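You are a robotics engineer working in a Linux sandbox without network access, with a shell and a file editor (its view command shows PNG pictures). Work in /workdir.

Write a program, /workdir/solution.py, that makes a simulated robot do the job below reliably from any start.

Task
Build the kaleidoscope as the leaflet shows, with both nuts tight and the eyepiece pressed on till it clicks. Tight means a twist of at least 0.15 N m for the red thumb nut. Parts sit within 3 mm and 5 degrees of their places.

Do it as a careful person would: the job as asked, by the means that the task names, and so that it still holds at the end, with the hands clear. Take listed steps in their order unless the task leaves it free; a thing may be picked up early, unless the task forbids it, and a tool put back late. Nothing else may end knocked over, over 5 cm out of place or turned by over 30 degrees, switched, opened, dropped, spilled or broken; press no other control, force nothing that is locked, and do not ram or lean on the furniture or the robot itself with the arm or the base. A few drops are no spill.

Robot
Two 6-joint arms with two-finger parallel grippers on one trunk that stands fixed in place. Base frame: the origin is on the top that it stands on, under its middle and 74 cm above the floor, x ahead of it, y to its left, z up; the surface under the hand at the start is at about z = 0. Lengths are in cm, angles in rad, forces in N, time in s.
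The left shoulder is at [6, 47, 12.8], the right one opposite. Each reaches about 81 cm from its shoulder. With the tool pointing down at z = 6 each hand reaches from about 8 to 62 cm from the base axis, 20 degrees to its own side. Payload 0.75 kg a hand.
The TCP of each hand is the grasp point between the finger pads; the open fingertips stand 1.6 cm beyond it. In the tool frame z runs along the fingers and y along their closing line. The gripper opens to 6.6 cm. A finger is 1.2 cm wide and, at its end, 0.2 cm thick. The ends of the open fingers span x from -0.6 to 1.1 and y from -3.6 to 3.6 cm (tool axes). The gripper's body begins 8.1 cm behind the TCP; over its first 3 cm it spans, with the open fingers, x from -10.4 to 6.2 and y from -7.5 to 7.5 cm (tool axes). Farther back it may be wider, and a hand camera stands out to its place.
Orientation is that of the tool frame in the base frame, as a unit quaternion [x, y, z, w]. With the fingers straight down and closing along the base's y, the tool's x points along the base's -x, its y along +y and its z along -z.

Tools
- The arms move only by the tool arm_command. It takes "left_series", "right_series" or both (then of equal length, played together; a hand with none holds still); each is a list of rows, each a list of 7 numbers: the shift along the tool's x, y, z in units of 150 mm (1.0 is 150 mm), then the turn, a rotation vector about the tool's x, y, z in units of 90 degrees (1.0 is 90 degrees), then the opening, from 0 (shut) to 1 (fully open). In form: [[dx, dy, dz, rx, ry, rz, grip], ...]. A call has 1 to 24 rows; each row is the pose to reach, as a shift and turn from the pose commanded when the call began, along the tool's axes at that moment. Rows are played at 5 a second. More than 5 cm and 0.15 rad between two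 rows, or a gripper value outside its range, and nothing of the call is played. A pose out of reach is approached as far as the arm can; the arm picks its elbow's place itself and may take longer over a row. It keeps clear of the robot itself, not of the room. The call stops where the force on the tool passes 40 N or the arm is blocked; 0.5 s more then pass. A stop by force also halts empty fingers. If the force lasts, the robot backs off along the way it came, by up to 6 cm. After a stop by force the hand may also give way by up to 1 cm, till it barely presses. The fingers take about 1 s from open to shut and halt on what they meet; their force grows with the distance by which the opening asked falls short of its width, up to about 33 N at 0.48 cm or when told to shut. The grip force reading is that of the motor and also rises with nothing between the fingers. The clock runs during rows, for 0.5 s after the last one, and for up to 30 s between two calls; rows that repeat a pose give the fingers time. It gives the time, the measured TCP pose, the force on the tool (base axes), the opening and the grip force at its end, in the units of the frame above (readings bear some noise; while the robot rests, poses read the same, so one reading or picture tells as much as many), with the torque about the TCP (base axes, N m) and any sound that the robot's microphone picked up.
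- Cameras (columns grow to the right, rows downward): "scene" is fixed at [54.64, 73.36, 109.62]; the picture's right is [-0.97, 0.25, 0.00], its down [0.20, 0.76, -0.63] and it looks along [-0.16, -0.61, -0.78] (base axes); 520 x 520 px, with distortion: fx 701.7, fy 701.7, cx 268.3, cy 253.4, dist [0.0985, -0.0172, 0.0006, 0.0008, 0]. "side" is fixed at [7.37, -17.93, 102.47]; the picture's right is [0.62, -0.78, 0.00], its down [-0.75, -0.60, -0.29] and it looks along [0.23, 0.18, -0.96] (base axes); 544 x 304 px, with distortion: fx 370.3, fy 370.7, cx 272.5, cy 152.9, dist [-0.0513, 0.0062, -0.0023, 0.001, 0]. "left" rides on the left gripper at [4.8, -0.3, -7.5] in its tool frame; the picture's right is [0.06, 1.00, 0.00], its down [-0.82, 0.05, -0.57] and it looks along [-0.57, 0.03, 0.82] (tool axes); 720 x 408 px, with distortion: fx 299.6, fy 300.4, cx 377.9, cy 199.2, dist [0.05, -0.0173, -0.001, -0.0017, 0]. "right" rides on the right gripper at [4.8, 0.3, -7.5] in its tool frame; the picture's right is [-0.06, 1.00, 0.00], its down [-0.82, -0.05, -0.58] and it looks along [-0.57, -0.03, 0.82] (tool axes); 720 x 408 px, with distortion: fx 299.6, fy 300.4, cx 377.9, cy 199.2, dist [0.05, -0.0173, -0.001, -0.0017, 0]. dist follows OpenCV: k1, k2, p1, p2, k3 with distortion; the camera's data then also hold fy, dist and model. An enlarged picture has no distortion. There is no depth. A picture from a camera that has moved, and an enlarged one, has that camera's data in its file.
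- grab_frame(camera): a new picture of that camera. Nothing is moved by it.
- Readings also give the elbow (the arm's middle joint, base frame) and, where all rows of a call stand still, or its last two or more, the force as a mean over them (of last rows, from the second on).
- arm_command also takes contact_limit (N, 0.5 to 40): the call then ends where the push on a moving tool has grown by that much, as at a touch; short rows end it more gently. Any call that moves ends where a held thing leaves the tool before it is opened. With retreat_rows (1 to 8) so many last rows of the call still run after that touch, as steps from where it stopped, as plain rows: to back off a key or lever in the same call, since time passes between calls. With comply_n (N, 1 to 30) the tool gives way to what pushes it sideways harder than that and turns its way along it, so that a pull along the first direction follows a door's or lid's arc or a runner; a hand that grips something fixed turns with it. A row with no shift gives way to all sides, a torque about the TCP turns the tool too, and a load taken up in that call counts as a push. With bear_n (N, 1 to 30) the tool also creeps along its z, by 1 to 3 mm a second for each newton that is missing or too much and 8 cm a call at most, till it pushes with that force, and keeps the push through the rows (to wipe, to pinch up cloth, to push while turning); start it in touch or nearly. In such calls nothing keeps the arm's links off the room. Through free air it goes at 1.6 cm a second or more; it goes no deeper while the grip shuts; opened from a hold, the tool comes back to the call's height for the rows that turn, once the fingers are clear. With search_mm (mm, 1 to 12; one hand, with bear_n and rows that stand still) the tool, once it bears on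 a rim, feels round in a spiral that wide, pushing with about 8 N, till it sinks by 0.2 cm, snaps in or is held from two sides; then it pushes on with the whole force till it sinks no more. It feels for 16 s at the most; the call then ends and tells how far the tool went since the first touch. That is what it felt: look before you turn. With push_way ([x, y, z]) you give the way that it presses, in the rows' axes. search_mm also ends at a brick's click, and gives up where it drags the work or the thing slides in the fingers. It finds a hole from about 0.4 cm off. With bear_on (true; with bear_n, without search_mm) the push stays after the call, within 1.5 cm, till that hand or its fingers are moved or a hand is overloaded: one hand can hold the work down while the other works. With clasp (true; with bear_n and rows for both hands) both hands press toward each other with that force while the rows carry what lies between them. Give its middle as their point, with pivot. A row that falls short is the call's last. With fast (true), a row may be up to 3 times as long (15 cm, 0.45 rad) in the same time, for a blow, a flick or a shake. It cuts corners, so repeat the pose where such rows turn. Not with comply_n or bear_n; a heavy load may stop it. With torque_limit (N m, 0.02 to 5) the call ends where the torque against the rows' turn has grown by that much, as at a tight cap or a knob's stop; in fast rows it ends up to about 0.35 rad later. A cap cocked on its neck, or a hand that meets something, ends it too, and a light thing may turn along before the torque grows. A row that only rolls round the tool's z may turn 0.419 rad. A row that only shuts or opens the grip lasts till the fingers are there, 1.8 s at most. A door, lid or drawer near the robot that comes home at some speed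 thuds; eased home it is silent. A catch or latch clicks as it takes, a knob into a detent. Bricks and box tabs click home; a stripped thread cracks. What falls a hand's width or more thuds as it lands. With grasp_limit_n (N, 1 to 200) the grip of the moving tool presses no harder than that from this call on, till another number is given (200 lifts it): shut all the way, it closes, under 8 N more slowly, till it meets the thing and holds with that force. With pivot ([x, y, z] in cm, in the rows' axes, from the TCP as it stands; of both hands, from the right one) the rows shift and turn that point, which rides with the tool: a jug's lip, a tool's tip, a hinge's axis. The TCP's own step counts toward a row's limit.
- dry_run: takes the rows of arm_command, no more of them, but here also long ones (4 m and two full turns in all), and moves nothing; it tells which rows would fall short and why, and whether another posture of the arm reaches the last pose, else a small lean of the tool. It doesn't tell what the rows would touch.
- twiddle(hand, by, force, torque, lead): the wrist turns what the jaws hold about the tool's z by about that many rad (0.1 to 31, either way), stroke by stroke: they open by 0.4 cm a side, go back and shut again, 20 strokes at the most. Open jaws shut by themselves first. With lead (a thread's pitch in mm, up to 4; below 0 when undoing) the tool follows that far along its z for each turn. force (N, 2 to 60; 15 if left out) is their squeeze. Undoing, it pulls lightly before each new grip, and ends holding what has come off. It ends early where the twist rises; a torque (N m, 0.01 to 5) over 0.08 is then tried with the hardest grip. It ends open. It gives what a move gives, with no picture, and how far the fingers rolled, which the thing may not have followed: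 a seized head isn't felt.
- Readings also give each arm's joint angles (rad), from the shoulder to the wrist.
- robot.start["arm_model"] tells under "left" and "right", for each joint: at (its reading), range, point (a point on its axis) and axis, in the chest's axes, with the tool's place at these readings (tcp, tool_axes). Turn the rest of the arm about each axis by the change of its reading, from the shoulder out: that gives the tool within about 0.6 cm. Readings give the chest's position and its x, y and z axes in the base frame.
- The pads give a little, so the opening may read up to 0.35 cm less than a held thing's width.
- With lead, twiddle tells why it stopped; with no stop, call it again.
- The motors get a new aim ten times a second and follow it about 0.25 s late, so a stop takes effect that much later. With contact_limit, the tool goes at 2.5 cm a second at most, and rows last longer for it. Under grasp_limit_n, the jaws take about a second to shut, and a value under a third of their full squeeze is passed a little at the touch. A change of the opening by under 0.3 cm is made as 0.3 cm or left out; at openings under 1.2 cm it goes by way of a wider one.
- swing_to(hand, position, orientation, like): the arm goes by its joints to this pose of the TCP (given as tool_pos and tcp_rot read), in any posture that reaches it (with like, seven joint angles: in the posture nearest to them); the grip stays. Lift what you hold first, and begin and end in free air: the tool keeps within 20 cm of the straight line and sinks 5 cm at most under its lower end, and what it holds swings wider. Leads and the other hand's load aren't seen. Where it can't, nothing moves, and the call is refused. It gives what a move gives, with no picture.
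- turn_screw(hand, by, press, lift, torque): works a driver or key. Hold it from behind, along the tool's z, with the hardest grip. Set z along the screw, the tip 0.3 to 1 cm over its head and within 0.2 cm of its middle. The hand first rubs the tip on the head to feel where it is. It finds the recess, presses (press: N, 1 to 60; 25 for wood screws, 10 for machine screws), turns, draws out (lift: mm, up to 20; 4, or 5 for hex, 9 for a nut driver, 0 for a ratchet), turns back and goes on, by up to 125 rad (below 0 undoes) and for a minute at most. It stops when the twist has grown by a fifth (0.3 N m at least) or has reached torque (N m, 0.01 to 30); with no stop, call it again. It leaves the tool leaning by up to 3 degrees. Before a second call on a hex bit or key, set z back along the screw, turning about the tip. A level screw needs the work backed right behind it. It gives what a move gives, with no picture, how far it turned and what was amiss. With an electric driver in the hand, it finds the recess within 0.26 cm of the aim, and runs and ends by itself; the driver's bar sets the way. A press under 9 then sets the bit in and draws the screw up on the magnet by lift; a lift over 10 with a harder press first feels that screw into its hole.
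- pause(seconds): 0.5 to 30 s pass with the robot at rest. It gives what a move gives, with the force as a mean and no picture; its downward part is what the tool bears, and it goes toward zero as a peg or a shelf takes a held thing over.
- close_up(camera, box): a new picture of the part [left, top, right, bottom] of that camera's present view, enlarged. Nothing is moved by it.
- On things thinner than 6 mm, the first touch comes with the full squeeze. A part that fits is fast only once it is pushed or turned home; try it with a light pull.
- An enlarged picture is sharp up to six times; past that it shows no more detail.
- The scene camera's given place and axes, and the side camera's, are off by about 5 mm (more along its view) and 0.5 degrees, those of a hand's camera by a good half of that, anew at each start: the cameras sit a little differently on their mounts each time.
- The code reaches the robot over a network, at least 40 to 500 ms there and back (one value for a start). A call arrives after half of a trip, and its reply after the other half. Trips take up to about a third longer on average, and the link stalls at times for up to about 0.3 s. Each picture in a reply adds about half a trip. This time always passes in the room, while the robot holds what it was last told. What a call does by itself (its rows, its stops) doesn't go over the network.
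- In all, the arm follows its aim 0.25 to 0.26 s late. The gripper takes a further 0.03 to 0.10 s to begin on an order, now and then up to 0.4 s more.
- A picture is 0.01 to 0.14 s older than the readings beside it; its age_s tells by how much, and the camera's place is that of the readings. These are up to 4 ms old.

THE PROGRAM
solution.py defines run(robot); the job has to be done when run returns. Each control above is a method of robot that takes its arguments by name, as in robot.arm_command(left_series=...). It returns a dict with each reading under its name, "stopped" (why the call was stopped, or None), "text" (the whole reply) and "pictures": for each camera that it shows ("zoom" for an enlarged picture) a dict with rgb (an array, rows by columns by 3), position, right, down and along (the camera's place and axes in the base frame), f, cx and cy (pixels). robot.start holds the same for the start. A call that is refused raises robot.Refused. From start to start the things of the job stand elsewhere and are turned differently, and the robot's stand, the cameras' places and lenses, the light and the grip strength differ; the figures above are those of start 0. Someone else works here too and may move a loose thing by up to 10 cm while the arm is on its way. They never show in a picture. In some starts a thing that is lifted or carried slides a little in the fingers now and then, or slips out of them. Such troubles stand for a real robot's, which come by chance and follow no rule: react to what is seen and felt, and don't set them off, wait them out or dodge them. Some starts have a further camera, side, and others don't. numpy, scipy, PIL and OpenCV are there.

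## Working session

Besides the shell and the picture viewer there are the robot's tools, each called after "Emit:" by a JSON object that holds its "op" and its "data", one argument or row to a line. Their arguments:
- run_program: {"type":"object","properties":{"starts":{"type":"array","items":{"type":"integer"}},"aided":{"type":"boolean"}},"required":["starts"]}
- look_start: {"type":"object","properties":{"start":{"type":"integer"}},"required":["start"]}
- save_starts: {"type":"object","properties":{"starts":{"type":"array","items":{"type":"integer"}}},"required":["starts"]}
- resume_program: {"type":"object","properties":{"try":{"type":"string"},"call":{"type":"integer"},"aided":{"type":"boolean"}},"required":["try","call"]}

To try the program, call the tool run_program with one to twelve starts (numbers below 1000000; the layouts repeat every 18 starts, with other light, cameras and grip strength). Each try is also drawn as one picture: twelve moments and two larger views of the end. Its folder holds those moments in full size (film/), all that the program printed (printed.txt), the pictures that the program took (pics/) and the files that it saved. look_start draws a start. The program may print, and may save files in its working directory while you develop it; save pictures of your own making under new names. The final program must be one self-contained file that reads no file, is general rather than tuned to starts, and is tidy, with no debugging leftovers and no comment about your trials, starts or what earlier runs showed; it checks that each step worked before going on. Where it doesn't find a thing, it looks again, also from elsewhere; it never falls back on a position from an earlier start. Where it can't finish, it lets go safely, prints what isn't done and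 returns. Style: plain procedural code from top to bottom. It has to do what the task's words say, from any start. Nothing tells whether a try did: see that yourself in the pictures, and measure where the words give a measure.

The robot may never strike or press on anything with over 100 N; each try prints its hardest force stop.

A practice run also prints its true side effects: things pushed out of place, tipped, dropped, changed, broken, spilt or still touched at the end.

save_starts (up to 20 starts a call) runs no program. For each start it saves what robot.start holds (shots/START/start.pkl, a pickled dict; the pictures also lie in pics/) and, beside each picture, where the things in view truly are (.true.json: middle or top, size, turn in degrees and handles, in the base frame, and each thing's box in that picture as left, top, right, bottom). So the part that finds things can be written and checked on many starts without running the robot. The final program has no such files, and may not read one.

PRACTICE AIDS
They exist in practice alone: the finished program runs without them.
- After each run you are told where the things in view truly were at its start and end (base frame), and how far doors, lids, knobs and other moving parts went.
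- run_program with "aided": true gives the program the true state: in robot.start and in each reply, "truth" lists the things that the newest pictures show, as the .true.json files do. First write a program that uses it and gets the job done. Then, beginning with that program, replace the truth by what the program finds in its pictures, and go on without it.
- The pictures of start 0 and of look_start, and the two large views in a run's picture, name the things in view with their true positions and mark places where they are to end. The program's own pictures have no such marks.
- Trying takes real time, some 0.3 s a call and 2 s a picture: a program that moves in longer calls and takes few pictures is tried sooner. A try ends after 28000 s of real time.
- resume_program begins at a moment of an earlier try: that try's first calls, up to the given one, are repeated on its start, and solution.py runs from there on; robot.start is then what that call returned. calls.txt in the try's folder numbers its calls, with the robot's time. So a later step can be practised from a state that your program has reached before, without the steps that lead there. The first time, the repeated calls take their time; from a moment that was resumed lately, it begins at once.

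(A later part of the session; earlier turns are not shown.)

Emit:
{"op": "run_program", "data": {
  "starts": [912,913,914,915,916,917]
}}

```text
start 912: the program ran to its end; ended at 1359 s after 684 calls; force stops 0; side effects: none; picture: runs/038_start912/film.png
truly, at the start (base frame, cm): kaleidoscope foot middle [30.1, -1.1, 6.8], turned -89.0 degrees; round mirror middle [41.3, -1.2, 2.0], turned 93.0 degrees; black spacer middle [47.4, 28.9, 1.9], turned 43.0 degrees; blue glass wheel middle [32.3, 17.9, 2.0], turned -89.0 degrees; orange glass wheel middle [16.2, -23.6, 1.9], turned -116.0 degrees; wooden arm middle [41.3, -14.0, 1.7], turned -89.0 degrees; brass tube middle [44.4, -26.9, 6.4], turned -151.0 degrees; mirror prism middle [41.5, 7.0, 6.9], turned -89.0 degrees; red thumb nut middle [42.1, 24.6, 1.9], turned -95.0 degrees; red thumb nut middle [42.7, 14.5, 1.9], turned -33.0 degrees; black eyepiece middle [22.6, 24.8, 2.2], turned 171.0 degrees; kaleidoscope board middle [41.6, -1.0, 1.6], turned -89.0 degrees; kaleidoscope leaflet middle [56.3, -0.7, 14.3], turned -89.0 degrees; blue glass block middle [30.8, 37.7, 1.1], turned -100.0 degrees; blue glass block middle [22.5, 37.8, 1.1], turned 75.0 degrees; white glass block middle [39.8, 38.3, 1.1], turned -105.0 degrees
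truly, at the end (base frame, cm): kaleidoscope foot middle [29.9, -1.7, 6.8], turned -92.0 degrees; round mirror middle [29.9, -1.8, 3.9], turned 60.0 degrees; black spacer middle [30.0, 2.4, 4.5], turned -2.0 degrees; blue glass wheel middle [29.9, 2.4, 6.4], turned -104.0 degrees; orange glass wheel middle [29.9, 2.4, 8.4], turned 64.0 degrees; wooden arm middle [29.7, -4.9, 10.9], turned -92.0 degrees; brass tube middle [29.8, -1.9, 13.8], turned -120.0 degrees; mirror prism middle [29.9, -1.9, 14.6], turned -105.0 degrees; red thumb nut middle [30.0, 2.3, 10.4], turned -111.0 degrees; red thumb nut middle [29.7, -8.4, 12.5], turned -71.0 degrees; black eyepiece middle [29.8, -1.9, 20.4], turned 18.0 degrees; blue glass block middle [22.5, 37.8, 1.1], turned 75.0 degrees; blue glass block middle [30.8, 37.7, 1.1], turned -100.0 degrees; white glass block middle [39.8, 38.3, 1.1], turned -105.0 degrees; green glass block middle [22.2, 49.3, 1.1], turned -15.0 degrees; blue glass block middle [30.6, 48.5, 1.1], turned -30.0 degrees
The kaleidoscope is built.

start 913: the program ran to its end; ended at 1539 s after 812 calls; force stops 0; side effects: none; picture: runs/038_start913/film.png
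truly, at the start (base frame, cm): kaleidoscope foot middle [31.0, 1.0, 6.8], turned -90.0 degrees; round mirror middle [42.8, -0.2, 2.0], turned 73.0 degrees; black spacer middle [18.1, 14.2, 1.9], turned 46.0 degrees; blue glass wheel middle [33.5, 20.0, 2.0], turned -90.0 degrees; orange glass wheel middle [25.0, -18.0, 2.0], turned -90.0 degrees; wooden arm middle [42.0, -12.0, 1.7], turned -90.0 degrees; brass tube middle [24.4, -40.2, 2.0], turned -9.0 degrees; mirror prism middle [42.5, 9.0, 6.9], turned -90.0 degrees; red thumb nut middle [19.5, -7.3, 1.9], turned -150.0 degrees; red thumb nut middle [15.4, 8.5, 1.2], turned -89.0 degrees; black eyepiece middle [43.2, 29.5, 2.2], turned -86.0 degrees; kaleidoscope board middle [42.5, 1.0, 1.6], turned -90.0 degrees; kaleidoscope leaflet middle [57.2, 1.0, 14.3], turned -90.0 degrees; blue glass block middle [30.8, 37.7, 1.1], turned -100.0 degrees; white glass block middle [39.8, 38.3, 1.1], turned -105.0 degrees; blue glass block middle [22.5, 37.8, 1.1], turned 75.0 degrees
truly, at the end (base frame, cm): kaleidoscope foot middle [31.0, 1.0, 6.8], turned -90.0 degrees; round mirror middle [31.0, 0.7, 3.9], turned 59.0 degrees; blue glass wheel middle [31.0, 5.0, 6.4], turned -105.0 degrees; orange glass wheel middle [31.0, 5.0, 8.4], turned -86.0 degrees; wooden arm middle [42.0, -12.0, 1.7], turned -90.0 degrees; brass tube middle [24.4, -40.2, 2.0], turned -9.0 degrees; mirror prism middle [42.5, 9.0, 6.9], turned -90.0 degrees; red thumb nut middle [19.5, -7.3, 1.9], turned -150.0 degrees; red thumb nut middle [32.2, -3.0, 4.5], turned -131.0 degrees; black eyepiece middle [43.2, 29.5, 2.2], turned -86.0 degrees; blue glass block middle [22.5, 37.8, 1.1], turned 75.0 degrees; blue glass block middle [30.8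, 37.7, 1.1], turned -100.0 degrees; white glass block middle [39.8, 38.3, 1.1], turned -105.0 degrees; blue glass block middle [30.6, 48.5, 1.1], turned -30.0 degrees; green glass block middle [22.2, 49.3, 1.1], turned -15.0 degrees; blue glass block middle [38.9, 48.2, 1.1], turned -80.0 degrees
Not done: axle nut, arm, post nut, tube, prism, eyepiece.

start 914: the program ran to its end; ended at 1269 s after 713 calls; force stops 0; side effects: none; picture: runs/038_start914/film.png
truly, at the start (base frame, cm): kaleidoscope foot middle [35.8, -5.1, 6.8], turned -89.0 degrees; round mirror middle [23.8, 8.2, 2.0], turned -46.0 degrees; black spacer middle [27.5, 24.2, 1.9], turned 150.0 degrees; blue glass wheel middle [43.6, 12.6, 2.0], turned -177.0 degrees; orange glass wheel middle [24.2, -24.1, 2.0], turned -163.0 degrees; wooden arm middle [47.0, -17.9, 1.7], turned -89.0 degrees; brass tube middle [52.8, -32.8, 6.4], turned -2.0 degrees; mirror prism middle [47.1, 3.1, 6.9], turned -89.0 degrees; red thumb nut middle [24.7, -10.2, 1.9], turned -2.0 degrees; red thumb nut middle [39.0, -24.0, 1.9], turned -23.0 degrees; black eyepiece middle [44.3, 24.8, 2.2], turned 141.0 degrees; kaleidoscope board middle [47.3, -4.9, 1.6], turned -89.0 degrees; blue glass block middle [35.8, 32.7, 1.1], turned -100.0 degrees; blue glass block middle [27.5, 32.8, 1.1], turned 75.0 degrees; white glass block middle [44.8, 33.3, 1.1], turned -105.0 degrees; kaleidoscope leaflet middle [61.9, -4.6, 14.3], turned -89.0 degrees
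truly, at the end (base frame, cm): kaleidoscope foot middle [34.7, -5.8, 6.8], turned -88.0 degrees; round mirror middle [34.7, -6.1, 3.9], turned -58.0 degrees; blue glass wheel middle [34.6, -1.8, 6.4], turned 169.0 degrees; orange glass wheel middle [34.6, -1.8, 8.4], turned -145.0 degrees; wooden arm middle [34.9, -9.1, 10.9], turned -88.0 degrees; brass tube middle [34.8, -6.1, 13.8], turned 46.0 degrees; mirror prism middle [34.8, -6.1, 14.6], turned -60.0 degrees; red thumb nut middle [34.6, -1.8, 10.4], turned -17.0 degrees; red thumb nut middle [35.0, -12.6, 12.5], turned -5.0 degrees; black eyepiece middle [34.8, -6.1, 20.4], turned -142.0 degrees; blue glass block middle [27.5, 32.8, 1.1], turned 75.0 degrees; blue glass block middle [35.8, 32.7, 1.1], turned -100.0 degrees; white glass block middle [44.8, 33.3, 1.1], turned -105.0 degrees; green glass block middle [27.2, 44.3, 1.1], turned -15.0 degrees; blue glass block middle [35.6, 43.5, 1.1], turned -30.0 degrees; blue glass block middle [43.9, 43.2, 1.1], turned -80.0 degrees
The kaleidoscope is built.

start 915: the program ran to its end; ended at 1170 s after 666 calls; force stops 0; side effects: none; picture: runs/038_start915/film.png
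truly, at the start (base frame, cm): kaleidoscope foot middle [30.0, 0.4, 6.8], turned -92.0 degrees; round mirror middle [41.5, -0.2, 2.0], turned -99.0 degrees; black spacer middle [18.5, 11.4, 1.9], turned 29.0 degrees; blue glass wheel middle [29.3, 19.0, 2.0], turned 91.0 degrees; orange glass wheel middle [19.5, -27.2, 2.0], turned -179.0 degrees; wooden arm middle [31.1, -16.6, 1.7], turned -98.0 degrees; brass tube middle [33.5, -40.9, 2.1], turned 3.0 degrees; mirror prism middle [41.8, 8.1, 6.9], turned -92.0 degrees; red thumb nut middle [17.4, -12.3, 1.9], turned -101.0 degrees; red thumb nut middle [42.6, -25.0, 1.9], turned 146.0 degrees; black eyepiece middle [35.0, 29.1, 2.2], turned -76.0 degrees; kaleidoscope board middle [41.5, 0.1, 1.6], turned -92.0 degrees; kaleidoscope leaflet middle [56.2, -0.4, 14.3], turned -92.0 degrees; blue glass block middle [30.8, 37.7, 1.1], turned -100.0 degrees; blue glass block middle [22.5, 37.8, 1.1], turned 75.0 degrees; white glass block middle [39.8, 38.3, 1.1], turned -105.0 degrees
truly, at the end (base frame, cm): kaleidoscope foot middle [30.0, 1.0, 6.8], turned -89.0 degrees; round mirror middle [30.0, 0.8, 3.9], turned 141.0 degrees; black spacer middle [29.9, 5.0, 4.5], turned 45.0 degrees; blue glass wheel middle [29.9, 5.0, 6.4], turned 77.0 degrees; orange glass wheel middle [29.9, 5.0, 8.4], turned -173.0 degrees; wooden arm middle [30.1, -2.1, 10.9], turned -89.0 degrees; brass tube middle [30.0, 0.9, 13.8], turned 41.0 degrees; mirror prism middle [30.0, 0.9, 14.6], turned -106.0 degrees; red thumb nut middle [29.9, 5.0, 10.4], turned -101.0 degrees; red thumb nut middle [30.1, -5.8, 12.5], turned 177.0 degrees; black eyepiece middle [30.0, 0.9, 20.4], turned -105.0 degrees; blue glass block middle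 [22.5, 37.8, 1.1], turned 75.0 degrees; blue glass block middle [30.8, 37.7, 1.1], turned -100.0 degrees; white glass block middle [39.8, 38.3, 1.1], turned -105.0 degrees; green glass block middle [22.2, 49.3, 1.1], turned -15.0 degrees; blue glass block middle [30.6, 48.5, 1.1], turned -30.0 degrees
The kaleidoscope is built.

start 916: the program ran to its end; ended at 1176 s after 676 calls; force stops 0; side effects: none; picture: runs/038_start916/film.png
truly, at the start (base frame, cm): kaleidoscope foot middle [31.0, -4.0, 6.8], turned -90.0 degrees; round mirror middle [16.9, 18.1, 1.7], turned 171.0 degrees; black spacer middle [43.6, 13.6, 1.9], turned 110.0 degrees; blue glass wheel middle [33.5, 15.0, 2.0], turned -90.0 degrees; orange glass wheel middle [22.4, -28.9, 2.0], turned 88.0 degrees; wooden arm middle [42.0, -17.0, 1.7], turned -90.0 degrees; brass tube middle [42.3, -32.4, 6.4], turned -146.0 degrees; mirror prism middle [42.5, 4.0, 6.9], turned -90.0 degrees; red thumb nut middle [16.4, -14.0, 1.1], turned 15.0 degrees; red thumb nut middle [30.8, -19.4, 1.9], turned 154.0 degrees; black eyepiece middle [47.5, 23.7, 2.2], turned 156.0 degrees; kaleidoscope board middle [42.5, -4.0, 1.6], turned -90.0 degrees; kaleidoscope leaflet middle [57.2, -4.0, 14.3], turned -90.0 degrees; blue glass block middle [30.8, 32.7, 1.1], turned -100.0 degrees; blue glass block middle [22.5, 32.8, 1.1], turned 75.0 degrees; white glass block middle [39.8, 33.3, 1.1], turned -105.0 degrees
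truly, at the end (base frame, cm): kaleidoscope foot middle [30.5, -4.0, 6.8], turned -90.0 degrees; round mirror middle [30.6, -4.1, 3.9], turned -97.0 degrees; black spacer middle [30.5, 0.1, 4.5], turned 110.0 degrees; blue glass wheel middle [30.5, 0.0, 6.4], turned -104.0 degrees; orange glass wheel middle [30.5, 0.0, 8.4], turned 104.0 degrees; wooden arm middle [30.6, -7.1, 10.9], turned -90.0 degrees; brass tube middle [30.5, -4.2, 13.8], turned -99.0 degrees; mirror prism middle [30.5, -4.2, 14.6], turned -88.0 degrees; red thumb nut middle [30.5, 0.0, 10.4], turned -106.0 degrees; red thumb nut middle [30.6, -10.8, 12.5], turned -108.0 degrees; black eyepiece middle [30.5, -4.2, 20.4], turned -142.0 degrees; blue glass block middle [22.5, 32.8, 1.1], turned 75.0 degrees; blue glass block middle [30.8, 32.7, 1.1], turned -100.0 degrees; white glass block middle [39.8, 33.3, 1.1], turned -105.0 degrees; green glass block middle [22.2, 44.3, 1.1], turned -15.0 degrees; blue glass block middle [30.6, 43.5, 1.1], turned -30.0 degrees
The kaleidoscope is built.

start 917: the program ran to its end; ended at 1165 s after 671 calls; force stops 0; side effects: none; picture: runs/038_start917/film.png
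truly, at the start (base frame, cm): kaleidoscope foot middle [31.0, 1.0, 6.8], turned -90.0 degrees; round mirror middle [16.5, 3.4, 1.6], turned 54.0 degrees; black spacer middle [26.4, 32.0, 0.9], turned -84.0 degrees; blue glass wheel middle [33.5, 20.0, 2.0], turned -90.0 degrees; orange glass wheel middle [21.3, -17.4, 2.0], turned 110.0 degrees; wooden arm middle [42.0, -12.0, 1.7], turned -90.0 degrees; brass tube middle [33.0, -28.2, 6.4], turned 112.0 degrees; mirror prism middle [42.5, 9.0, 6.9], turned -90.0 degrees; red thumb nut middle [33.4, -17.5, 1.9], turned -91.0 degrees; red thumb nut middle [17.6, 11.4, 1.9], turned -71.0 degrees; black eyepiece middle [48.9, 30.3, 2.2], turned -72.0 degrees; kaleidoscope board middle [42.5, 1.0, 1.6], turned -90.0 degrees; kaleidoscope leaflet middle [57.2, 1.0, 14.3], turned -90.0 degrees; blue glass block middle [30.8, 37.7, 1.1], turned -100.0 degrees; white glass block middle [39.8, 38.3, 1.1], turned -105.0 degrees; blue glass block middle [22.5, 37.8, 1.1], turned 75.0 degrees
truly, at the end (base frame, cm): kaleidoscope foot middle [30.9, 1.1, 6.8], turned -90.0 degrees; round mirror middle [30.9, 0.8, 3.9], turned 129.0 degrees; black spacer middle [30.9, 5.1, 4.5], turned -54.0 degrees; blue glass wheel middle [30.9, 5.1, 6.4], turned -105.0 degrees; orange glass wheel middle [30.9, 5.1, 8.4], turned 110.0 degrees; wooden arm middle [30.9, -2.1, 10.9], turned -90.0 degrees; brass tube middle [30.9, 0.9, 13.8], turned 140.0 degrees; mirror prism middle [30.8, 0.9, 14.6], turned -103.0 degrees; red thumb nut middle [30.9, 5.1, 10.4], turned -76.0 degrees; red thumb nut middle [30.9, -5.7, 12.5], turned -93.0 degrees; black eyepiece middle [30.9, 0.9, 20.4], turned -115.0 degrees; blue glass block middle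 [22.5, 37.8, 1.1], turned 75.0 degrees; blue glass block middle [30.8, 37.7, 1.1], turned -100.0 degrees; white glass block middle [39.8, 38.3, 1.1], turned -105.0 degrees; blue glass block middle [30.6, 48.5, 1.1], turned -30.0 degrees; green glass block middle [22.2, 49.3, 1.1], turned -15.0 degrees
The kaleidoscope is built.
```

```bash
cd /workdir; md5sum solution.py; awk '{printf "%s:%s:%s ", $1,$2,substr($4,1,5)} NR%14==0{print ""}' runs/038_start913/calls.txt | sed -n '24,60p' | cut -c1-260; ls runs/038_start913/pics | wc -l
```

```text
4e1765c705c7a644d8e7e49d4c4a30a8  solution.py
323:617.2:arm_c 324:618.4:arm_c 325:619.0:grab_ 326:619.2:grab_ 327:619.4:grab_ 328:619.6:grab_ 329:622.3:arm_c 330:622.4:grab_ 331:626.1:arm_c 332:626.3:grab_ 333:631.0:arm_c 334:632.0:arm_c 335:636.6:arm_c 336:637.5:arm_c 
337:637.6:grab_ 338:642.3:arm_c 339:644.0:close 340:644.2:close 341:644.4:close 342:644.5:close 343:649.2:arm_c 344:650.3:arm_c 345:650.4:close 346:655.1:arm_c 347:656.1:arm_c 348:660.4:arm_c 349:660.5:close 350:665.0:arm_c 
351:671.1:arm_c 352:671.2:close 353:673.0:arm_c 354:674.0:arm_c 355:675.0:arm_c 356:676.9:arm_c 357:680.7:arm_c 358:680.8:close 359:685.3:arm_c 360:685.4:close 361:685.6:close 362:688.0:arm_c 363:689.4:arm_c 364:689.5:close 
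365:694.1:arm_c 366:694.2:close 367:694.4:close 368:696.4:arm_c 369:698.0:arm_c 370:698.1:close 371:698.3:close 372:702.6:arm_c 373:703.8:arm_c 374:706.6:arm_c 375:707.1:grab_ 376:707.3:grab_ 377:707.5:grab_ 378:707.7:grab_ 
379:711.0:arm_c 380:711.1:grab_ 381:714.4:arm_c 382:718.7:arm_c 383:718.8:grab_ 384:723.3:arm_c 385:727.9:close 386:728.1:close 387:728.3:close 388:728.5:close 389:731.6:arm_c 390:731.7:close 391:736.5:arm_c 392:738.9:arm_c 
393:739.0:close 394:743.7:arm_c 395:745.3:arm_c 396:747.5:grab_ 397:747.6:grab_ 398:747.9:grab_ 399:748.0:grab_ 400:751.6:arm_c 401:751.7:grab_ 402:755.2:arm_c 403:758.8:arm_c 404:759.0:grab_ 405:763.7:arm_c 406:765.5:arm_c 
407:765.6:grab_ 408:770.3:arm_c 409:771.8:close 410:772.0:close 411:772.1:close 412:772.3:close 413:776.0:arm_c 414:776.2:close 415:778.7:arm_c 416:778.8:close 417:782.9:arm_c 418:784.0:close 419:784.2:close 420:784.4:close 
421:784.6:close 422:789.3:arm_c 423:791.9:arm_c 424:792.0:close 425:796.7:arm_c 426:799.4:arm_c 427:804.0:arm_c 428:805.4:arm_c 429:805.6:close 430:810.3:arm_c 431:811.7:arm_c 432:814.7:grab_ 433:814.9:grab_ 434:815.1:grab_ 
435:815.3:grab_ 436:819.6:arm_c 437:819.7:grab_ 438:823.9:arm_c 439:826.9:arm_c 440:827.0:grab_ 441:829.5:arm_c 442:829.6:grab_ 443:834.4:arm_c 444:836.6:arm_c 445:837.8:close 446:838.0:close 447:838.2:close 448:838.4:close 
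449:843.1:arm_c 450:845.7:arm_c 451:845.8:close 452:850.5:arm_c 453:853.6:arm_c 454:853.7:close 455:858.4:arm_c 456:859.2:arm_c 457:862.1:grab_ 458:862.3:grab_ 459:862.5:grab_ 460:862.7:grab_ 461:867.4:arm_c 462:867.5:grab_ 
463:872.3:arm_c 464:877.0:arm_c 465:878.0:arm_c 466:878.1:grab_ 467:880.3:arm_c 468:880.4:grab_ 469:885.1:arm_c 470:887.8:arm_c 471:889.1:close 472:889.2:close 473:889.4:close 474:889.6:close 475:893.2:arm_c 476:893.3:close 
477:896.8:arm_c 478:896.9:close 479:901.7:arm_c 480:903.2:close 481:903.4:close 482:903.5:close 483:903.7:close 484:906.5:arm_c 485:906.6:close 486:908.7:arm_c 487:908.8:close 488:911.9:arm_c 489:913.5:close 490:913.7:close 
491:913.9:close 492:914.1:close 493:918.8:arm_c 494:920.4:arm_c 495:920.5:close 496:925.5:arm_c 497:927.1:arm_c 498:930.4:arm_c 499:930.5:close 500:933.8:arm_c 501:935.6:grab_ 502:935.8:grab_ 503:936.0:grab_ 504:936.2:grab_ 
505:939.0:arm_c 506:939.1:grab_ 507:941.2:arm_c 508:941.3:grab_ 509:946.1:arm_c 510:950.7:arm_c 511:952.3:arm_c 512:952.4:grab_ 513:957.2:arm_c 514:959.2:arm_c 515:960.8:arm_c 516:961.0:grab_ 517:963.7:arm_c 518:963.8:grab_ 
519:967.9:arm_c 520:968.1:grab_ 521:972.8:arm_c 522:974.8:arm_c 523:974.9:grab_ 524:978.9:arm_c 525:979.0:grab_ 526:983.8:arm_c 527:984.7:arm_c 528:986.5:close 529:986.7:close 530:986.9:close 531:989.8:arm_c 532:990.0:close 
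533:994.7:arm_c 534:996.3:arm_c 535:996.4:close 536:1001.1:arm_c 537:1003.4:arm_c 538:1005.0:close 539:1005.2:close 540:1005.4:close 541:1009.7:arm_c 542:1009.8:close 543:1014.5:arm_c 544:1016.3:arm_c 545:1016.4:close 546:1021.2:arm_c 
547:1023.8:arm_c 548:1025.5:close 549:1025.7:close 550:1025.9:close 551:1030.6:arm_c 552:1031.7:arm_c 553:1031.8:close 554:1036.5:arm_c 555:1037.3:arm_c 556:1037.4:close 557:1042.2:arm_c 558:1046.9:arm_c 559:1049.9:arm_c 560:1051.7:close 
561:1051.9:close 562:1052.0:close 563:1055.6:arm_c 564:1055.7:close 565:1060.5:arm_c 566:1065.2:arm_c 567:1067.4:arm_c 568:1067.5:close 569:1072.4:arm_c 570:1075.0:arm_c 571:1076.7:grab_ 572:1076.9:grab_ 573:1077.1:grab_ 574:1077.3:grab_ 
575:1082.0:arm_c 576:1083.8:arm_c 577:1084.0:grab_ 578:1086.9:arm_c 579:1087.0:grab_ 580:1091.3:arm_c 581:1094.2:arm_c 582:1094.3:grab_ 583:1099.0:arm_c 584:1102.2:arm_c 585:1102.3:grab_ 586:1107.1:arm_c 587:1108.9:arm_c 588:1110.8:close 
589:1110.9:close 590:1111.1:close 591:1111.3:close 592:1116.2:arm_c 593:1118.5:arm_c 594:1118.6:close 595:1123.3:arm_c 596:1125.7:arm_c 597:1125.8:close 598:1129.8:arm_c 599:1132.8:grab_ 600:1133.0:grab_ 601:1133.2:grab_ 602:1133.3:grab_ 
603:1137.3:arm_c 604:1137.4:grab_ 605:1141.1:arm_c 606:1143.8:arm_c 607:1143.9:grab_ 608:1148.6:arm_c 609:1152.0:arm_c 610:1152.1:grab_ 611:1156.9:arm_c 612:1159.7:arm_c 613:1161.1:close 614:1161.3:close 615:1161.5:close 616:1161.7:close 
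617:1166.2:arm_c 618:1166.3:close 619:1171.1:arm_c 620:1173.5:arm_c 621:1173.6:close 622:1178.3:arm_c 623:1180.2:close 624:1180.4:close 625:1180.6:close 626:1180.7:close 627:1185.2:arm_c 628:1185.4:close 629:1189.9:arm_c 630:1193.9:arm_c 
631:1194.0:close 632:1196.3:arm_c 633:1196.5:close 634:1201.2:arm_c 635:1204.4:arm_c 636:1204.5:close 637:1209.2:arm_c 638:1211.5:arm_c 639:1215.1:grab_ 640:1215.3:grab_ 641:1215.5:grab_ 642:1215.7:grab_ 643:1220.4:arm_c 644:1221.2:arm_c 
645:1221.3:grab_ 646:1226.0:arm_c 647:1229.3:arm_c 648:1229.4:grab_ 649:1234.2:arm_c 650:1235.7:arm_c 651:1235.8:grab_ 652:1240.5:arm_c 653:1241.9:close 654:1242.1:close 655:1242.3:close 656:1242.5:close 657:1246.8:arm_c 658:1246.9:close 
659:1251.2:arm_c 660:1255.0:arm_c 661:1255.2:close 662:1259.1:arm_c 663:1261.9:grab_ 664:1262.1:grab_ 665:1262.3:grab_ 666:1262.5:grab_ 667:1267.2:arm_c 668:1269.1:arm_c 669:1269.2:grab_ 670:1273.9:arm_c 671:1275.8:arm_c 672:1279.2:arm_c 
673:1279.3:grab_ 674:1284.0:arm_c 675:1286.3:arm_c 676:1286.4:grab_ 677:1290.9:arm_c 678:1292.2:close 679:1292.3:close 680:1292.5:close 681:1292.7:close 682:1297.2:arm_c 683:1297.3:close 684:1302.1:arm_c 685:1303.5:arm_c 686:1303.6:close 
687:1308.3:arm_c 688:1311.8:grab_ 689:1312.0:grab_ 690:1312.2:grab_ 691:1312.4:grab_ 692:1316.0:arm_c 693:1316.1:grab_ 694:1320.8:arm_c 695:1322.4:arm_c 696:1322.5:grab_ 697:1327.2:arm_c 698:1331.9:arm_c 699:1333.3:arm_c 700:1333.4:grab_ 
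701:1338.1:arm_c 702:1339.6:arm_c 703:1340.7:close 704:1340.9:close 705:1341.1:close 706:1341.3:close 707:1345.6:arm_c 708:1345.7:close 709:1347.4:arm_c 710:1347.5:close 711:1351.6:arm_c 712:1353.0:close 713:1353.2:close 714:1353.4:close 
715:1353.5:close 716:1356.7:arm_c 717:1356.8:close 718:1361.5:arm_c 719:1363.8:arm_c 720:1364.0:close 721:1368.7:arm_c 722:1370.3:arm_c 723:1373.2:grab_ 724:1373.4:grab_ 725:1373.5:grab_ 726:1373.7:grab_ 727:1378.1:arm_c 728:1378.2:grab_ 
729:1382.5:arm_c 730:1386.3:arm_c 731:1386.5:grab_ 732:1391.2:arm_c 733:1393.0:arm_c 734:1393.1:grab_ 735:1397.8:arm_c 736:1399.1:close 737:1399.3:close 738:1399.5:close 739:1399.7:close 740:1404.0:arm_c 741:1404.1:close 742:1408.5:arm_c 
743:1412.1:arm_c 744:1412.2:close 745:1415.9:arm_c 746:1419.3:grab_ 747:1419.5:grab_ 748:1419.7:grab_ 749:1419.9:grab_ 750:1423.2:arm_c 751:1423.3:grab_ 752:1428.1:arm_c 753:1429.2:arm_c 754:1429.3:grab_ 755:1433.4:arm_c 756:1438.0:arm_c 
757:1438.2:grab_ 758:1442.9:arm_c 759:1444.2:close 760:1444.4:close 761:1444.6:close 762:1444.8:close 763:1448.7:arm_c 764:1448.8:close 765:1451.3:arm_c 766:1451.4:close 767:1455.3:arm_c 768:1456.5:close 769:1456.7:close 770:1456.9:close 
771:1457.1:close 772:1461.8:arm_c 773:1462.7:arm_c 774:1462.8:close 775:1467.5:arm_c 776:1468.3:arm_c 777:1472.0:arm_c 778:1472.1:close 779:1475.8:arm_c 780:1478.8:grab_ 781:1479.0:grab_ 782:1479.2:grab_ 783:1479.4:grab_ 784:1483.3:arm_c 
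785:1483.4:grab_ 786:1487.3:arm_c 787:1491.9:arm_c 788:1494.2:arm_c 789:1494.3:grab_ 790:1499.0:arm_c 791:1501.4:arm_c 792:1501.5:grab_ 793:1505.7:arm_c 794:1507.2:close 795:1507.3:close 796:1507.5:close 797:1507.7:close 798:1512.1:arm_c 
799:1512.3:close 800:1516.1:arm_c 801:1516.2:close 802:1520.5:arm_c 803:1521.7:close 804:1521.8:close 805:1522.0:close 806:1522.2:close 807:1526.3:arm_c 808:1526.4:close 809:1530.6:arm_c 810:1534.8:arm_c 811:1534.9:close 812:1539.2:arm_c 
784
```

View /workdir/runs/038_start913/film.png

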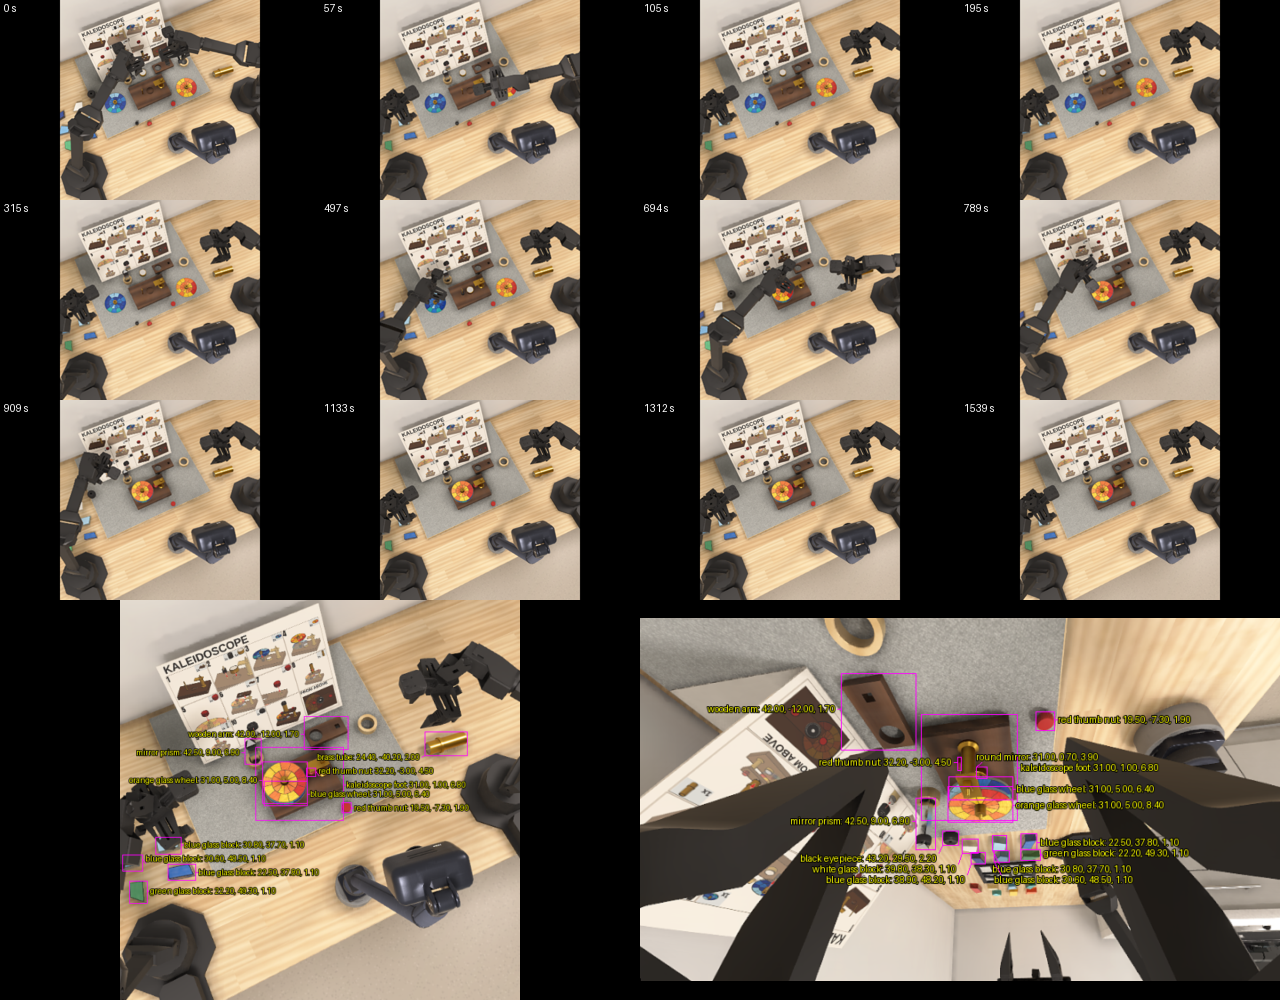

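```bash
cd /workdir && cat tools/mp.py | head -30; ls runs/038_start913/pics/*.png | xargs -n1 basename | tr '\n' ' ' | cut -c1-100; ls runs/038_start913/pics/*.png | xargs -n1 basename | awk -F_ '$1>=330 && $1<=470' | tr '\n' ' '; sed -n 1560,1790p solution.py
```

```text
import sys,glob,os,cv2,numpy as np
d,a,b=sys.argv[1],int(sys.argv[2]),int(sys.argv[3])
fs=sorted(glob.glob(d+'/pics/*.png'),key=lambda f:int(os.path.basename(f).split('_')[0]))
fs=fs[a:b if b else None]
S=int(sys.argv[4]) if len(sys.argv)>4 else 200
cols=1600//S
ims=[]
for f in fs:
    im=cv2.imread(f); h,w=im.shape[:2]; s=S/max(h,w); im=cv2.resize(im,(int(w*s),int(h*s)),interpolation=cv2.INTER_AREA)
    c=np.zeros((S,S,3),np.uint8); c[:im.shape[0],:im.shape[1]]=im
    cv2.putText(c,os.path.basename(f).split('_')[0],(3,14),0,0.5,(0,255,255),1); ims.append(c)
while len(ims)%cols: ims.append(np.zeros((S,S,3),np.uint8))
cv2.imwrite('view/m.png',np.vstack([np.hstack(ims[i:i+cols]) for i in range(0,len(ims),cols)]))
000_left.png 000_right.png 000_scene.png 000_side.png 003_left.png 007_right.png 008_scene.png 010_z
330_zoom.png 332_zoom.png 333_zoom.png 339_zoom.png 342_zoom.png 343_zoom.png 347_zoom.png 348_zoom.png 355_zoom.png 368_scene.png 369_right.png 370_left.png 371_side.png 373_left.png 375_left.png 380_right.png 382_zoom.png 383_zoom.png 384_zoom.png 385_zoom.png 388_zoom.png 393_zoom.png 396_zoom.png 402_zoom.png 404_zoom.png 405_zoom.png 408_zoom.png 411_zoom.png 412_zoom.png 415_zoom.png 416_zoom.png 420_scene.png 421_right.png 422_left.png 423_side.png 425_left.png 428_right.png 430_zoom.png 431_zoom.png 432_zoom.png 433_zoom.png 435_zoom.png 438_zoom.png 442_scene.png 443_right.png 444_left.png 445_side.png 447_left.png 450_right.png 453_right.png 455_zoom.png 456_zoom.png 457_zoom.png 458_zoom.png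 460_zoom.png 462_zoom.png 464_zoom.png 465_zoom.png 466_zoom.png 467_zoom.png             radius = np.linalg.norm(apply(T, job.shapes[name].cloud) - middle, axis=1).max() + 0.3
            T, score = best_pose(job, look_round(job, middle + 0.7 * cube, count, middle + radius * cube), name, T)
            if score > needed:
                job.poses[name] = T @ frame(turn_y(np.pi), UP * 1.8) if name == "spacer" and T[2, 2] < 0 else T
                return True
            if score < SEEN + 0.03:
                break
    return False


def search_for(job, name):
    """Looks for a part in its seat, round its last place, all over the table and on top of other things."""
    last = job.last_seen.get(name, MIDDLE) * [1, 1, 0]
    if PARTS[name].host in ("foot", *job.seats) and size((last - seat_of(job, name)[:3, 3])[:2]) < 2:
        if find_foot_again(job) and find_at(job, name, [seat_of(job, name)]):
            return True
    for middle, half, count, lifts in ((last, (16, 16), 3, (0, 2.6)), (MIDDLE, TABLE, 8, (0,)),
                                       (last, (16, 16), 4, (0, 1.4, 2.6, 5, 7, 10.6)), (MIDDLE, TABLE, 8, (0, 1.4))):
        views = look_round(job, cells_round(job, middle, max(half)), count)
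        if find_at(job, name, likely_places(job, views, name, grid(middle, half, 0.5), lifts)):
            return True
    return False


def find_foot_again(job):
    cells = cells_round(job, job.poses["foot"][:3, 3], 12)
    return any(find_fixture(job, look_round(job, cells, count), "foot") for count in (2, 5))


# ---------------------------------------------------------------- close looks

def carry_mounted(job):
    for name, seat in job.seats.items():
        job.poses[name] = job.poses[PARTS[name].host] @ seat


def true_seat(job, name):
    """A part's seat at the height and turn last seen, but straight and centred, so that errors don't add up."""
    spec, seen = PARTS[name], job.seats[name]
    hold = frame(None, [spec.hold_x, 0, 0])
    return frame(None, [spec.seat[0, 3], 0, seen[2, 3]]) @ hold @ frame(turn_z(heading_of(seen[:3, 0]))) @ inv(hold)


def tie_for(job, hand, name, doubted):
    """What is known of a body's pose: it is held, seated, the foot, or lies where it was last seen."""
    arm, T = job.arms[hand], job.poses[name]
    if name == arm.load:
        return tie(name, hand, arm.load_pose, [2, 6, 3], [0.3, 0.12, 0.3], inv(arm.load_pose) @ frame(None, PAD))
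    if name == "foot":
        return tie(name, "base", levelled(T, BOARD_TOP), [0.25, 0.25, 2], [0.5, 0.5, 0.12])
    if name in job.seats:
        spec = PARTS[name]
        leeway = (min(2.5, 5 / spec.holds[0]), [0.15, 0.15, 0.4]) if doubted else spec.leeway
        return tie(name, spec.host, true_seat(job, name), *leeway, frame(None, [spec.hold_x, 0, spec.holds[0]]))
    return tie(name, "base", T, [2, 2, 8], [0.8, 0.8, 0.12], frame(T[:3, :3].T, middle_of(job, name, np.eye(4))))


def other_poses(job, hand, name, doubted):
    """How else a part may be, against what holds it: slid or swung in the fingers, or higher or lower in its seat."""
    arm, spec = job.arms[hand], PARTS.get(name)
    if name == arm.load:
        return [frame(turn_y(angle), PAD + [x, 0, z]) @ shifted(arm.load_pose, -PAD)
                for angle, x, z in product((0, -0.25, 0.25), (0, -0.6, 0.6), (0, -0.6, 0.6))]
    if doubted:
        heights = np.arange(0, spec.entry + 0.4, 0.4)
        return [frame(job.seats[name][:3, :3], spec.seat[:3, 3] + UP * height) for height in heights]
    return []


def best_relative(job, views, fit, tied, others):
    """Tries a tied part at other poses; gives the one that the pictures confirm clearly better, if any."""
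    def merit(result):
        share, length = match(result, tied.name)
        return (share - 0.4) * length

    best, found = 1.2 * max(merit(fit), 0) + 1, None
    for relative in others:
        poses = {**fit.poses, tied.name: fit.poses[tied.anchor] @ relative}
        ties = [SimpleNamespace(**{**vars(tied), "relative": relative})]
        trial = adjust(poses, job.shapes, [(view, tied.name) for view in views], ties, 0.3)
        if merit(trial) > best:
            best, found = merit(trial), inv(fit.poses[tied.anchor]) @ trial.poses[tied.name]
    return found


def in_view(job, camera, point):
    x, y, z = apply(inv(job.poses[camera] @ job.mounts[camera]), point)
    return abs(x) < z and abs(y) < 0.6 * z


def step_aside(job, hand, names):
    """Takes a watching hand to where it adds most to what it sees of these bodies now. Tells whether it got there."""
    arm, tree, options = job.arms[hand], obstacles(job, hand), []
    groups = [points_of(job, name)[::9] for name in names]
    known = [0.01 * np.eye(3) + sighting_gain(job, hand, arm.joints, points).mean(0) for points in groups]
    for heading, elevation in product(range(20, 150, 20), (30, 42, 55)):
        T = looking_pose(job, hand, groups[-1].mean(0), -np.sign(arm.shoulder[1]) * heading * DEG, elevation * DEG, 40)
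        q = readings_for(arm, T)
        if strain(arm, q) < 2 and room_at(job, hand, tree, q, 4, HIGH - 2) >= 4:
            gains = [sighting_gain(job, hand, q, points).mean(0) for points in groups]
            options.append((np.linalg.slogdet(np.add(known, gains))[1].sum(), T))
    return bool(options) and travel(job, hand, max(options, key=lambda option: option[0])[1], 3)


def sight(job, hand, names, doubted=False):
    """Fits these bodies to new pictures, as seen from this hand. Tells whether all of them are seen.

    At the foot the other hand looks too, from two sides if a part is held there. With doubted, the last of the bodies
    may well be out of its seat.
    """
    arm, watcher, last, views = job.arms[hand], other(hand), names[-1], []
    while names[0] in job.seats:
        names = [PARTS[names[0]].host] + names
    points = np.vstack([points_of(job, name)[::9] for name in names])
    if "foot" in names and in_view(job, watcher, points.mean(0)):
        views.append(still_view(job, watcher, points, 1.0))
    if "foot" in names and last == arm.load and step_aside(job, watcher, names[-2:]):
        views.append(still_view(job, watcher, points, 1.0))
    for k, view in enumerate(views):
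        view.holder = k
    ties = [tie(view.holder, "base", np.eye(4), 0.2, 0.1, view.mount) for view in views]
    views.append(close_view(job, hand, points, 1.0))
    ties += [tie_for(job, hand, name, doubted and name == last) for name in names]
    poses, sightings = {**job.poses, 0: np.eye(4), 1: np.eye(4)}, [(view, name) for view in views for name in names]
    if names[0] != arm.load:
        shift = best_shift(views[0], names[0], poses, job.shapes, 1.5)[0]
        along = (poses[views[0].holder] @ views[0].mount)[:3, 3] - poses[names[0]][:3, 3]
        shift -= along * shift[2] / max(along[2], 0.4 * size(along))
        for name in [names[0]] + list(job.seats) * (names[0] == "foot"):
            poses[name] = shifted(poses[name], shift)
    fit = adjust(poses, job.shapes, sightings, ties, 0.3)
    if match(fit, last)[0] < SURE:
        relative = best_relative(job, views, fit, ties[-1], other_poses(job, hand, last, doubted))
        if relative is not None:
            ties[-1].relative = relative
            fit = adjust({**fit.poses, last: fit.poses[ties[-1].anchor] @ relative}, job.shapes, sightings, ties, 0.3)
    if any(match(fit, name)[0] < (CLEAR + 0.04 if name == "foot" else SEEN) for name in names):
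        return False
    for name in names:
        job.poses[name] = fit.poses[name]
        if name == arm.load:
            arm.load_pose = inv(job.poses[hand]) @ fit.poses[name]
        elif name in job.seats:
            job.seats[name] = inv(fit.poses[PARTS[name].host]) @ fit.poses[name]
    carry_mounted(job)
    return True


def stand_by(job, hands=HANDS):
    """Takes empty hands aside, to where their cameras watch the foot, and opens them."""
    for hand in (hand for hand in hands if not job.arms[hand].load):
        heading = -80 * DEG if hand == "left" else 80 * DEG
        goal = looking_pose(job, hand, job.poses["foot"][:3, 3] + UP * 7, heading, 33 * DEG, 44)
        away = size(goal[:3, 3] - job.poses[hand][:3, 3]) > 4
        if away and travel(job, hand, goal) and job.arms[hand].opening < FULL_GAP:
            set_opening(job, hand, FULL_GAP)


def lose(job, name):
    job.last_seen[name] = job.poses.pop(name)[:3, 3]
    job.seats.pop(name, None)


def height_over_seat(job, name):
    return (inv(seat_of(job, name)) @ job.poses[name])[2, 3]


def sits_right(job, name, held=False):
    """Whether a part, as last seen, stands straight in its seat or on its thread; if held, whether it may be let go."""
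    spec, off = PARTS[name], inv(seat_of(job, name)) @ job.poses[name]
    hold = np.array([spec.hold_x, 0, spec.holds[0]])
    x, y, height = apply(off, hold) - hold
    turned = size(turn_of(off[:3, :3])) if name == "arm" else lean_of(off)
    return np.hypot(x, y) < 0.25 and -0.3 < height < (spec.short if held else spec.thread) + 0.25 and turned < 4 * DEG


def is_seated(job, hand, name):
    """Looks whether a part sits right. If it doesn't, it is noted as loose or as lost."""
    if not sight(job, hand, [name], doubted=True):
        lose(job, name)
    elif not sits_right(job, name):
        job.seats.pop(name)
    return name in job.seats


# ---------------------------------------------------------------- handling parts

def let_go(job, hand, opening):
    arm = job.arms[hand]
    arm.load, arm.opening = None, opening
    follow(job, hand, [arm.joints])
    glide(job, hand, job.poses[hand] @ BACK)


def pick_up(job, name, move):
    """Takes a part and lifts it. If it isn't where it was seen, it is noted as moved or lost."""
    hand, arm, lift = move.hand, job.arms[move.hand], lift_for(job, name)
    arm.opening, arm.load_width, planned = move.opening, move.width, job.poses[name] @ move.grip
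    if travel(job, hand, planned @ BACK) and sight(job, hand, [name]):
        goal = job.poses[name] @ move.grip
        if apart(planned, goal) > 1.2:
            return False
        if move.opening > move.width + 1 or settle(job, hand, goal @ frame(None, -UP * 0.8)):
            settle(job, hand, goal @ frame(None, UP * 0.25 * (move.opening < move.width + 0.5)), 0.12)
        if apart(job.poses[hand], goal) < 0.9:
            set_opening(job, hand, 0)
        if grips_it(job, hand):
            arm.load, arm.load_pose = name, inv(job.poses[hand]) @ job.poses[name]
            glide(job, hand, shifted(job.poses[hand], UP * lift), 1.0)
        if grips_it(job, hand):
            return True
        let_go(job, hand, move.opening)
    lose(job, name)
    return False


def put_down(job, hand, name, place, opening):
    """Sets the held part down at a place on the table or the board."""
    arm = job.arms[hand]
    if travel(job, hand, shifted(place @ inv(arm.load_pose), UP * 2.5)) and grips_it(job, hand):
        sight(job, hand, [name])
        glide(job, hand, shifted(place @ inv(arm.load_pose), UP * 0.3))
        glide(job, hand, shifted(place @ inv(arm.load_pose), UP * -0.15), 0.8)
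        job.poses[name] = shifted(job.poses[name], UP * (place[2, 3] - job.poses[name][2, 3]))
        let_go(job, hand, opening)


def set_aside(job, hand, name):
    """Frees a hand of a part that didn't get to its place: it is put down somewhere else, unless it has slipped out."""
    arm = job.arms[hand]
    for place in sum(spare_places(job, name), []):
```

```bash
cd /workdir && sed -n 1790,2002p solution.py
```

```text
    for place in sum(spare_places(job, name), []):
        way = arm.load and way_as_held(job, hand, place, LIFT)
        if way:
            put_down(job, hand, name, place @ frame(turn_z(way.spin)), way.opening)
    if arm.load:
        let_go(job, hand, min(arm.load_width + 0.8, FULL_GAP))
        lose(job, name)


def lower_in(job, hand, name, goal):
    """Lowers the held part in short steps, feeling for the way in if it catches. Tells whether it is seen to be in."""
    spec, arm = PARTS[name], job.arms[hand]
    heights = spec.entry - np.cumsum([0.6, 0.5] + [1.4] * 8)
    caught = any(glide(job, hand, goal(height), 0.8)["stopped"] or height_over_seat(job, name) > height + 0.42
                 for height in [*heights[heights > spec.short + 0.1], spec.short - 0.2])
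    for feeling in (True,) if caught else (False, True):
        if feeling and grips_it(job, hand):
            play(job, hand, [np.zeros(6)], bear_n=8, search_mm=4, push_way=(arm.command[:3, :3].T @ -UP).tolist())
        if not grips_it(job, hand) or height_over_seat(job, name) > spec.short + 0.6:
            break
        if sight(job, hand, [spec.host, name]) and sits_right(job, name, held=True):
            return True
    return False


def insert(job, hand, name):
    """Brings the held part over its seat, lowers it in and lets go of it. Tells whether it got that far."""
    spec, arm = PARTS[name], job.arms[hand]
    hover = spec.entry + 1.7

    def goal(height):
        return seat_of(job, name) @ frame(turn_z(way.spin), UP * height) @ inv(arm.load_pose)

    for _ in range(5):
        way = way_as_held(job, hand, shifted(seat_of(job, name), UP * spec.short), spec.entry + 1.5)
        if not way or not travel(job, hand, goal(hover)) or not grips_it(job, hand):
            return False
        planned, seen = goal(hover), sight(job, hand, [spec.host, name])
        if not seen and not find_foot_again(job):
            return False
        if not seen or apart(planned, goal(hover)) > 1.4:
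            continue
        settle(job, hand, goal(spec.entry + 0.35), point=apply(arm.load_pose, [spec.hold_x, 0, 0]))
        if lower_in(job, hand, name, goal):
            job.seats[name] = spec.seat @ frame(turn_z(way.spin), UP * spec.thread)
            let_go(job, hand, way.opening)
            carry_mounted(job)
            return True
        job.failures += 1
        glide(job, hand, shifted(job.poses[hand], UP * (hover - height_over_seat(job, name))), 0.8)
    return False


def wring(job, hand):
    """Presses on the held nut and turns it in small steps. Tells whether the wrist bears the twist of a tight one."""
    follow(job, hand, [job.arms[hand].joints], push=-UP * 6)
    return any(roll(job, hand, 0.05, x=0.3)[hand + "_ft_torque"][2] > 0.25 for _ in range(16))


def straighten_arm(job, hand):
    """The wooden arm has play on its peg. Fingers that shut on its free end bring that end over the mirror."""
    turns = [tool_turn(side * DEG, lean * DEG) for side, lean in product((0, 180), (0, -20, 20, -40, 40))]
    choice = [new_grip(frame(R, [-4, 0, 0.75] - R @ PAD), PARTS["arm"].width, 0, (1.4,)) for R in turns]
    ways = [way for key, way in ways_to_hold(job, "arm", seat_of(job, "arm"), 0, choice).items() if key[0] == hand]
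    if ways:
        grip, job.arms[hand].opening = min(ways, key=lambda way: way.cost).grip.pose, FULL_GAP
        if travel(job, hand, job.poses["arm"] @ grip @ BACK) and sight(job, hand, ["arm"]):
            glide(job, hand, job.poses["arm"] @ grip)
            if settle(job, hand, seat_of(job, "arm") @ grip, 0.06):
                set_opening(job, hand, 0)
            let_go(job, hand, FULL_GAP)


def screw_down(job, name):
    """Turns a nut down its thread in long strokes, the last ones slowly and with the nut in the middle of the pads.

    Till the nut is snug, the wooden arm under it is kept straight. Where the twist stops a stroke, the hand takes a new
    grip and wrings the nut tight.
    """
    def goal(height, x):
        nut = apply(seat_of(job, name), UP * (height_over_seat(job, name) + height + 0.35 + TIP))
        q = readings_for(arm, frame(tool_turn(0), nut) @ small_pose(arm.errors[6:12]))
        return true_pose(arm, np.append(q[:5], -2.8)) @ frame(None, [-x, 0, 0])

    hand = min(HANDS, key=lambda h: size(job.poses[name][:3, 3] - job.arms[h].shoulder))
    arm, under, snug, tight, away = job.arms[hand], ["arm"] * (name == "post nut"), False, False, True
    stand_by(job)
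    for count in range(18):
        arm.opening, arm.load_width = 3.8, PARTS[name].width
        if away and not travel(job, hand, goal(2.5, 0)):
            return False
        regain_command(job, hand)
        if not sight(job, hand, under + [name], doubted=True):
            break
        away = under and not snug and count < 10 and abs(heading_of(job.seats["arm"][:3, 0])) > 1.3 * DEG
        if away:
            straighten_arm(job, hand)
            continue
        stride, x = (0.1, 0.3) if snug or height_over_seat(job, name) < 0.25 else (0.41, 0.0)
        settle(job, hand, goal(0, x))
        set_opening(job, hand, 0)
        tight = snug and grips_it(job, hand) and wring(job, hand)
        if tight or not grips_it(job, hand):
            break
        if height_over_seat(job, name) > 0.5:
            follow(job, hand, [arm.joints], push=-UP * 4)
        snug = bool(roll(job, hand, 2.8 - arm.joints[5], stride, x, torque_limit=0.2)["stopped"])
        arm.opening = 3.8
        follow(job, hand, [arm.joints])
        roll(job, hand, -2.8 - arm.joints[5])
    let_go(job, hand, 3.8)
    return is_seated(job, hand, name) and tight and height_over_seat(job, name) < 0.2


def press_on(job, name):
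    """Presses on a part with both fingertips, harder and harder, till it clicks."""
    stand_by(job)
    ways = ways_to_hold(job, name, job.poses[name], 0, presses(job.shapes[name].cloud[:, 2].max() + 0.5))
    if ways and not job.clicked:
        (hand, _), way = min(ways.items(), key=lambda item: item[1].cost + item[1].grip.cost)
        arm, stance = job.arms[hand], frame(turn_z(way.spin)) @ way.grip.pose
        arm.opening = way.opening
        if not travel(job, hand, job.poses[name] @ stance @ BACK) or not is_seated(job, hand, name):
            return False
        goal = job.poses[name] @ stance
        settle(job, hand, goal)
        for force in range(6, 45, 5):
            reply = follow(job, hand, [readings_for(arm, shifted(goal, UP * -0.5))], push=-UP * force)
            if reply["stopped"] or job.clicked:
                break
        glide(job, hand, goal @ BACK)
    return job.clicked


# ---------------------------------------------------------------- the job

def new_job(robot):
    start = robot.start
    job = SimpleNamespace(robot=robot, arms={hand: new_arm(start, hand) for hand in HANDS}, shapes=all_shapes(),
                          poses={"base": np.eye(4)}, mounts={}, seats={}, last_seen={}, greys={}, clicked=False,
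                          undone=list(PARTS), failures=0, rng=np.random.default_rng(0))
    for camera, picture in start["pictures"].items():
        job.mounts[camera] = job.arms[camera].read_mount if camera in HANDS else np.eye(4)
        job.poses[camera] = camera_pose(picture)
    take_readings(job, start)
    return job


def free_hands(job):
    for hand, arm in job.arms.items():
        if arm.load:
            set_aside(job, hand, arm.load)


def mount_part(job, name):
    """Takes a part from wherever it is to its seat. Tells whether it is seen there."""
    job.failures, job.clicked = 0, False
    for _ in range(12):
        if name not in job.poses and not search_for(job, name):
            return False
        if sits_right(job, name) or name == "eyepiece" and job.clicked:
            job.seats[name] = inv(job.poses[PARTS[name].host]) @ job.poses[name]
            return True
        stand_by(job)
        move = plan_move(job, name)
        if move is None:
            lose(job, name)
        elif not pick_up(job, name, move):
            job.failures += 1
        elif move.place is not None:
            put_down(job, move.hand, name, move.place @ frame(turn_z(move.spin)), move.release)
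        elif insert(job, move.hand, name) and is_seated(job, move.hand, name):
            return True
        free_hands(job)
    return False


def do_step(job, name):
    """One step of the leaflet: the part is seated, then a nut is tightened and the eyepiece pressed home."""
    for _ in range(4):
        if name not in job.seats and not mount_part(job, name):
            return False
        if screw_down(job, name) if PARTS[name].thread else name != "eyepiece" or press_on(job, name):
            return True
    return False


def build(job):
    views = survey(job)
    if views is None:
        print("The board and the foot were not found.")
        return
    for name in sorted(PARTS, key=FINDING_ORDER.index):
        if not find_at(job, name, likely_places(job, views, name, grid(MIDDLE, TABLE, 0.5), (0,))):
            search_for(job, name)
    while job.undone and do_step(job, job.undone[0]):
        job.undone.pop(0)


def clear_hands(job):
    free_hands(job)
    if "board" in job.poses:
        stand_by(job)


def run(robot):
    job = new_job(robot)
    for task in (build, clear_hands):
        try:
            task(job)
        except robot.Refused as refusal:
            print("The robot refused a call:", refusal)
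    print("Not done: " + ", ".join(job.undone) + "." if job.undone else "The kaleidoscope is built.")
```

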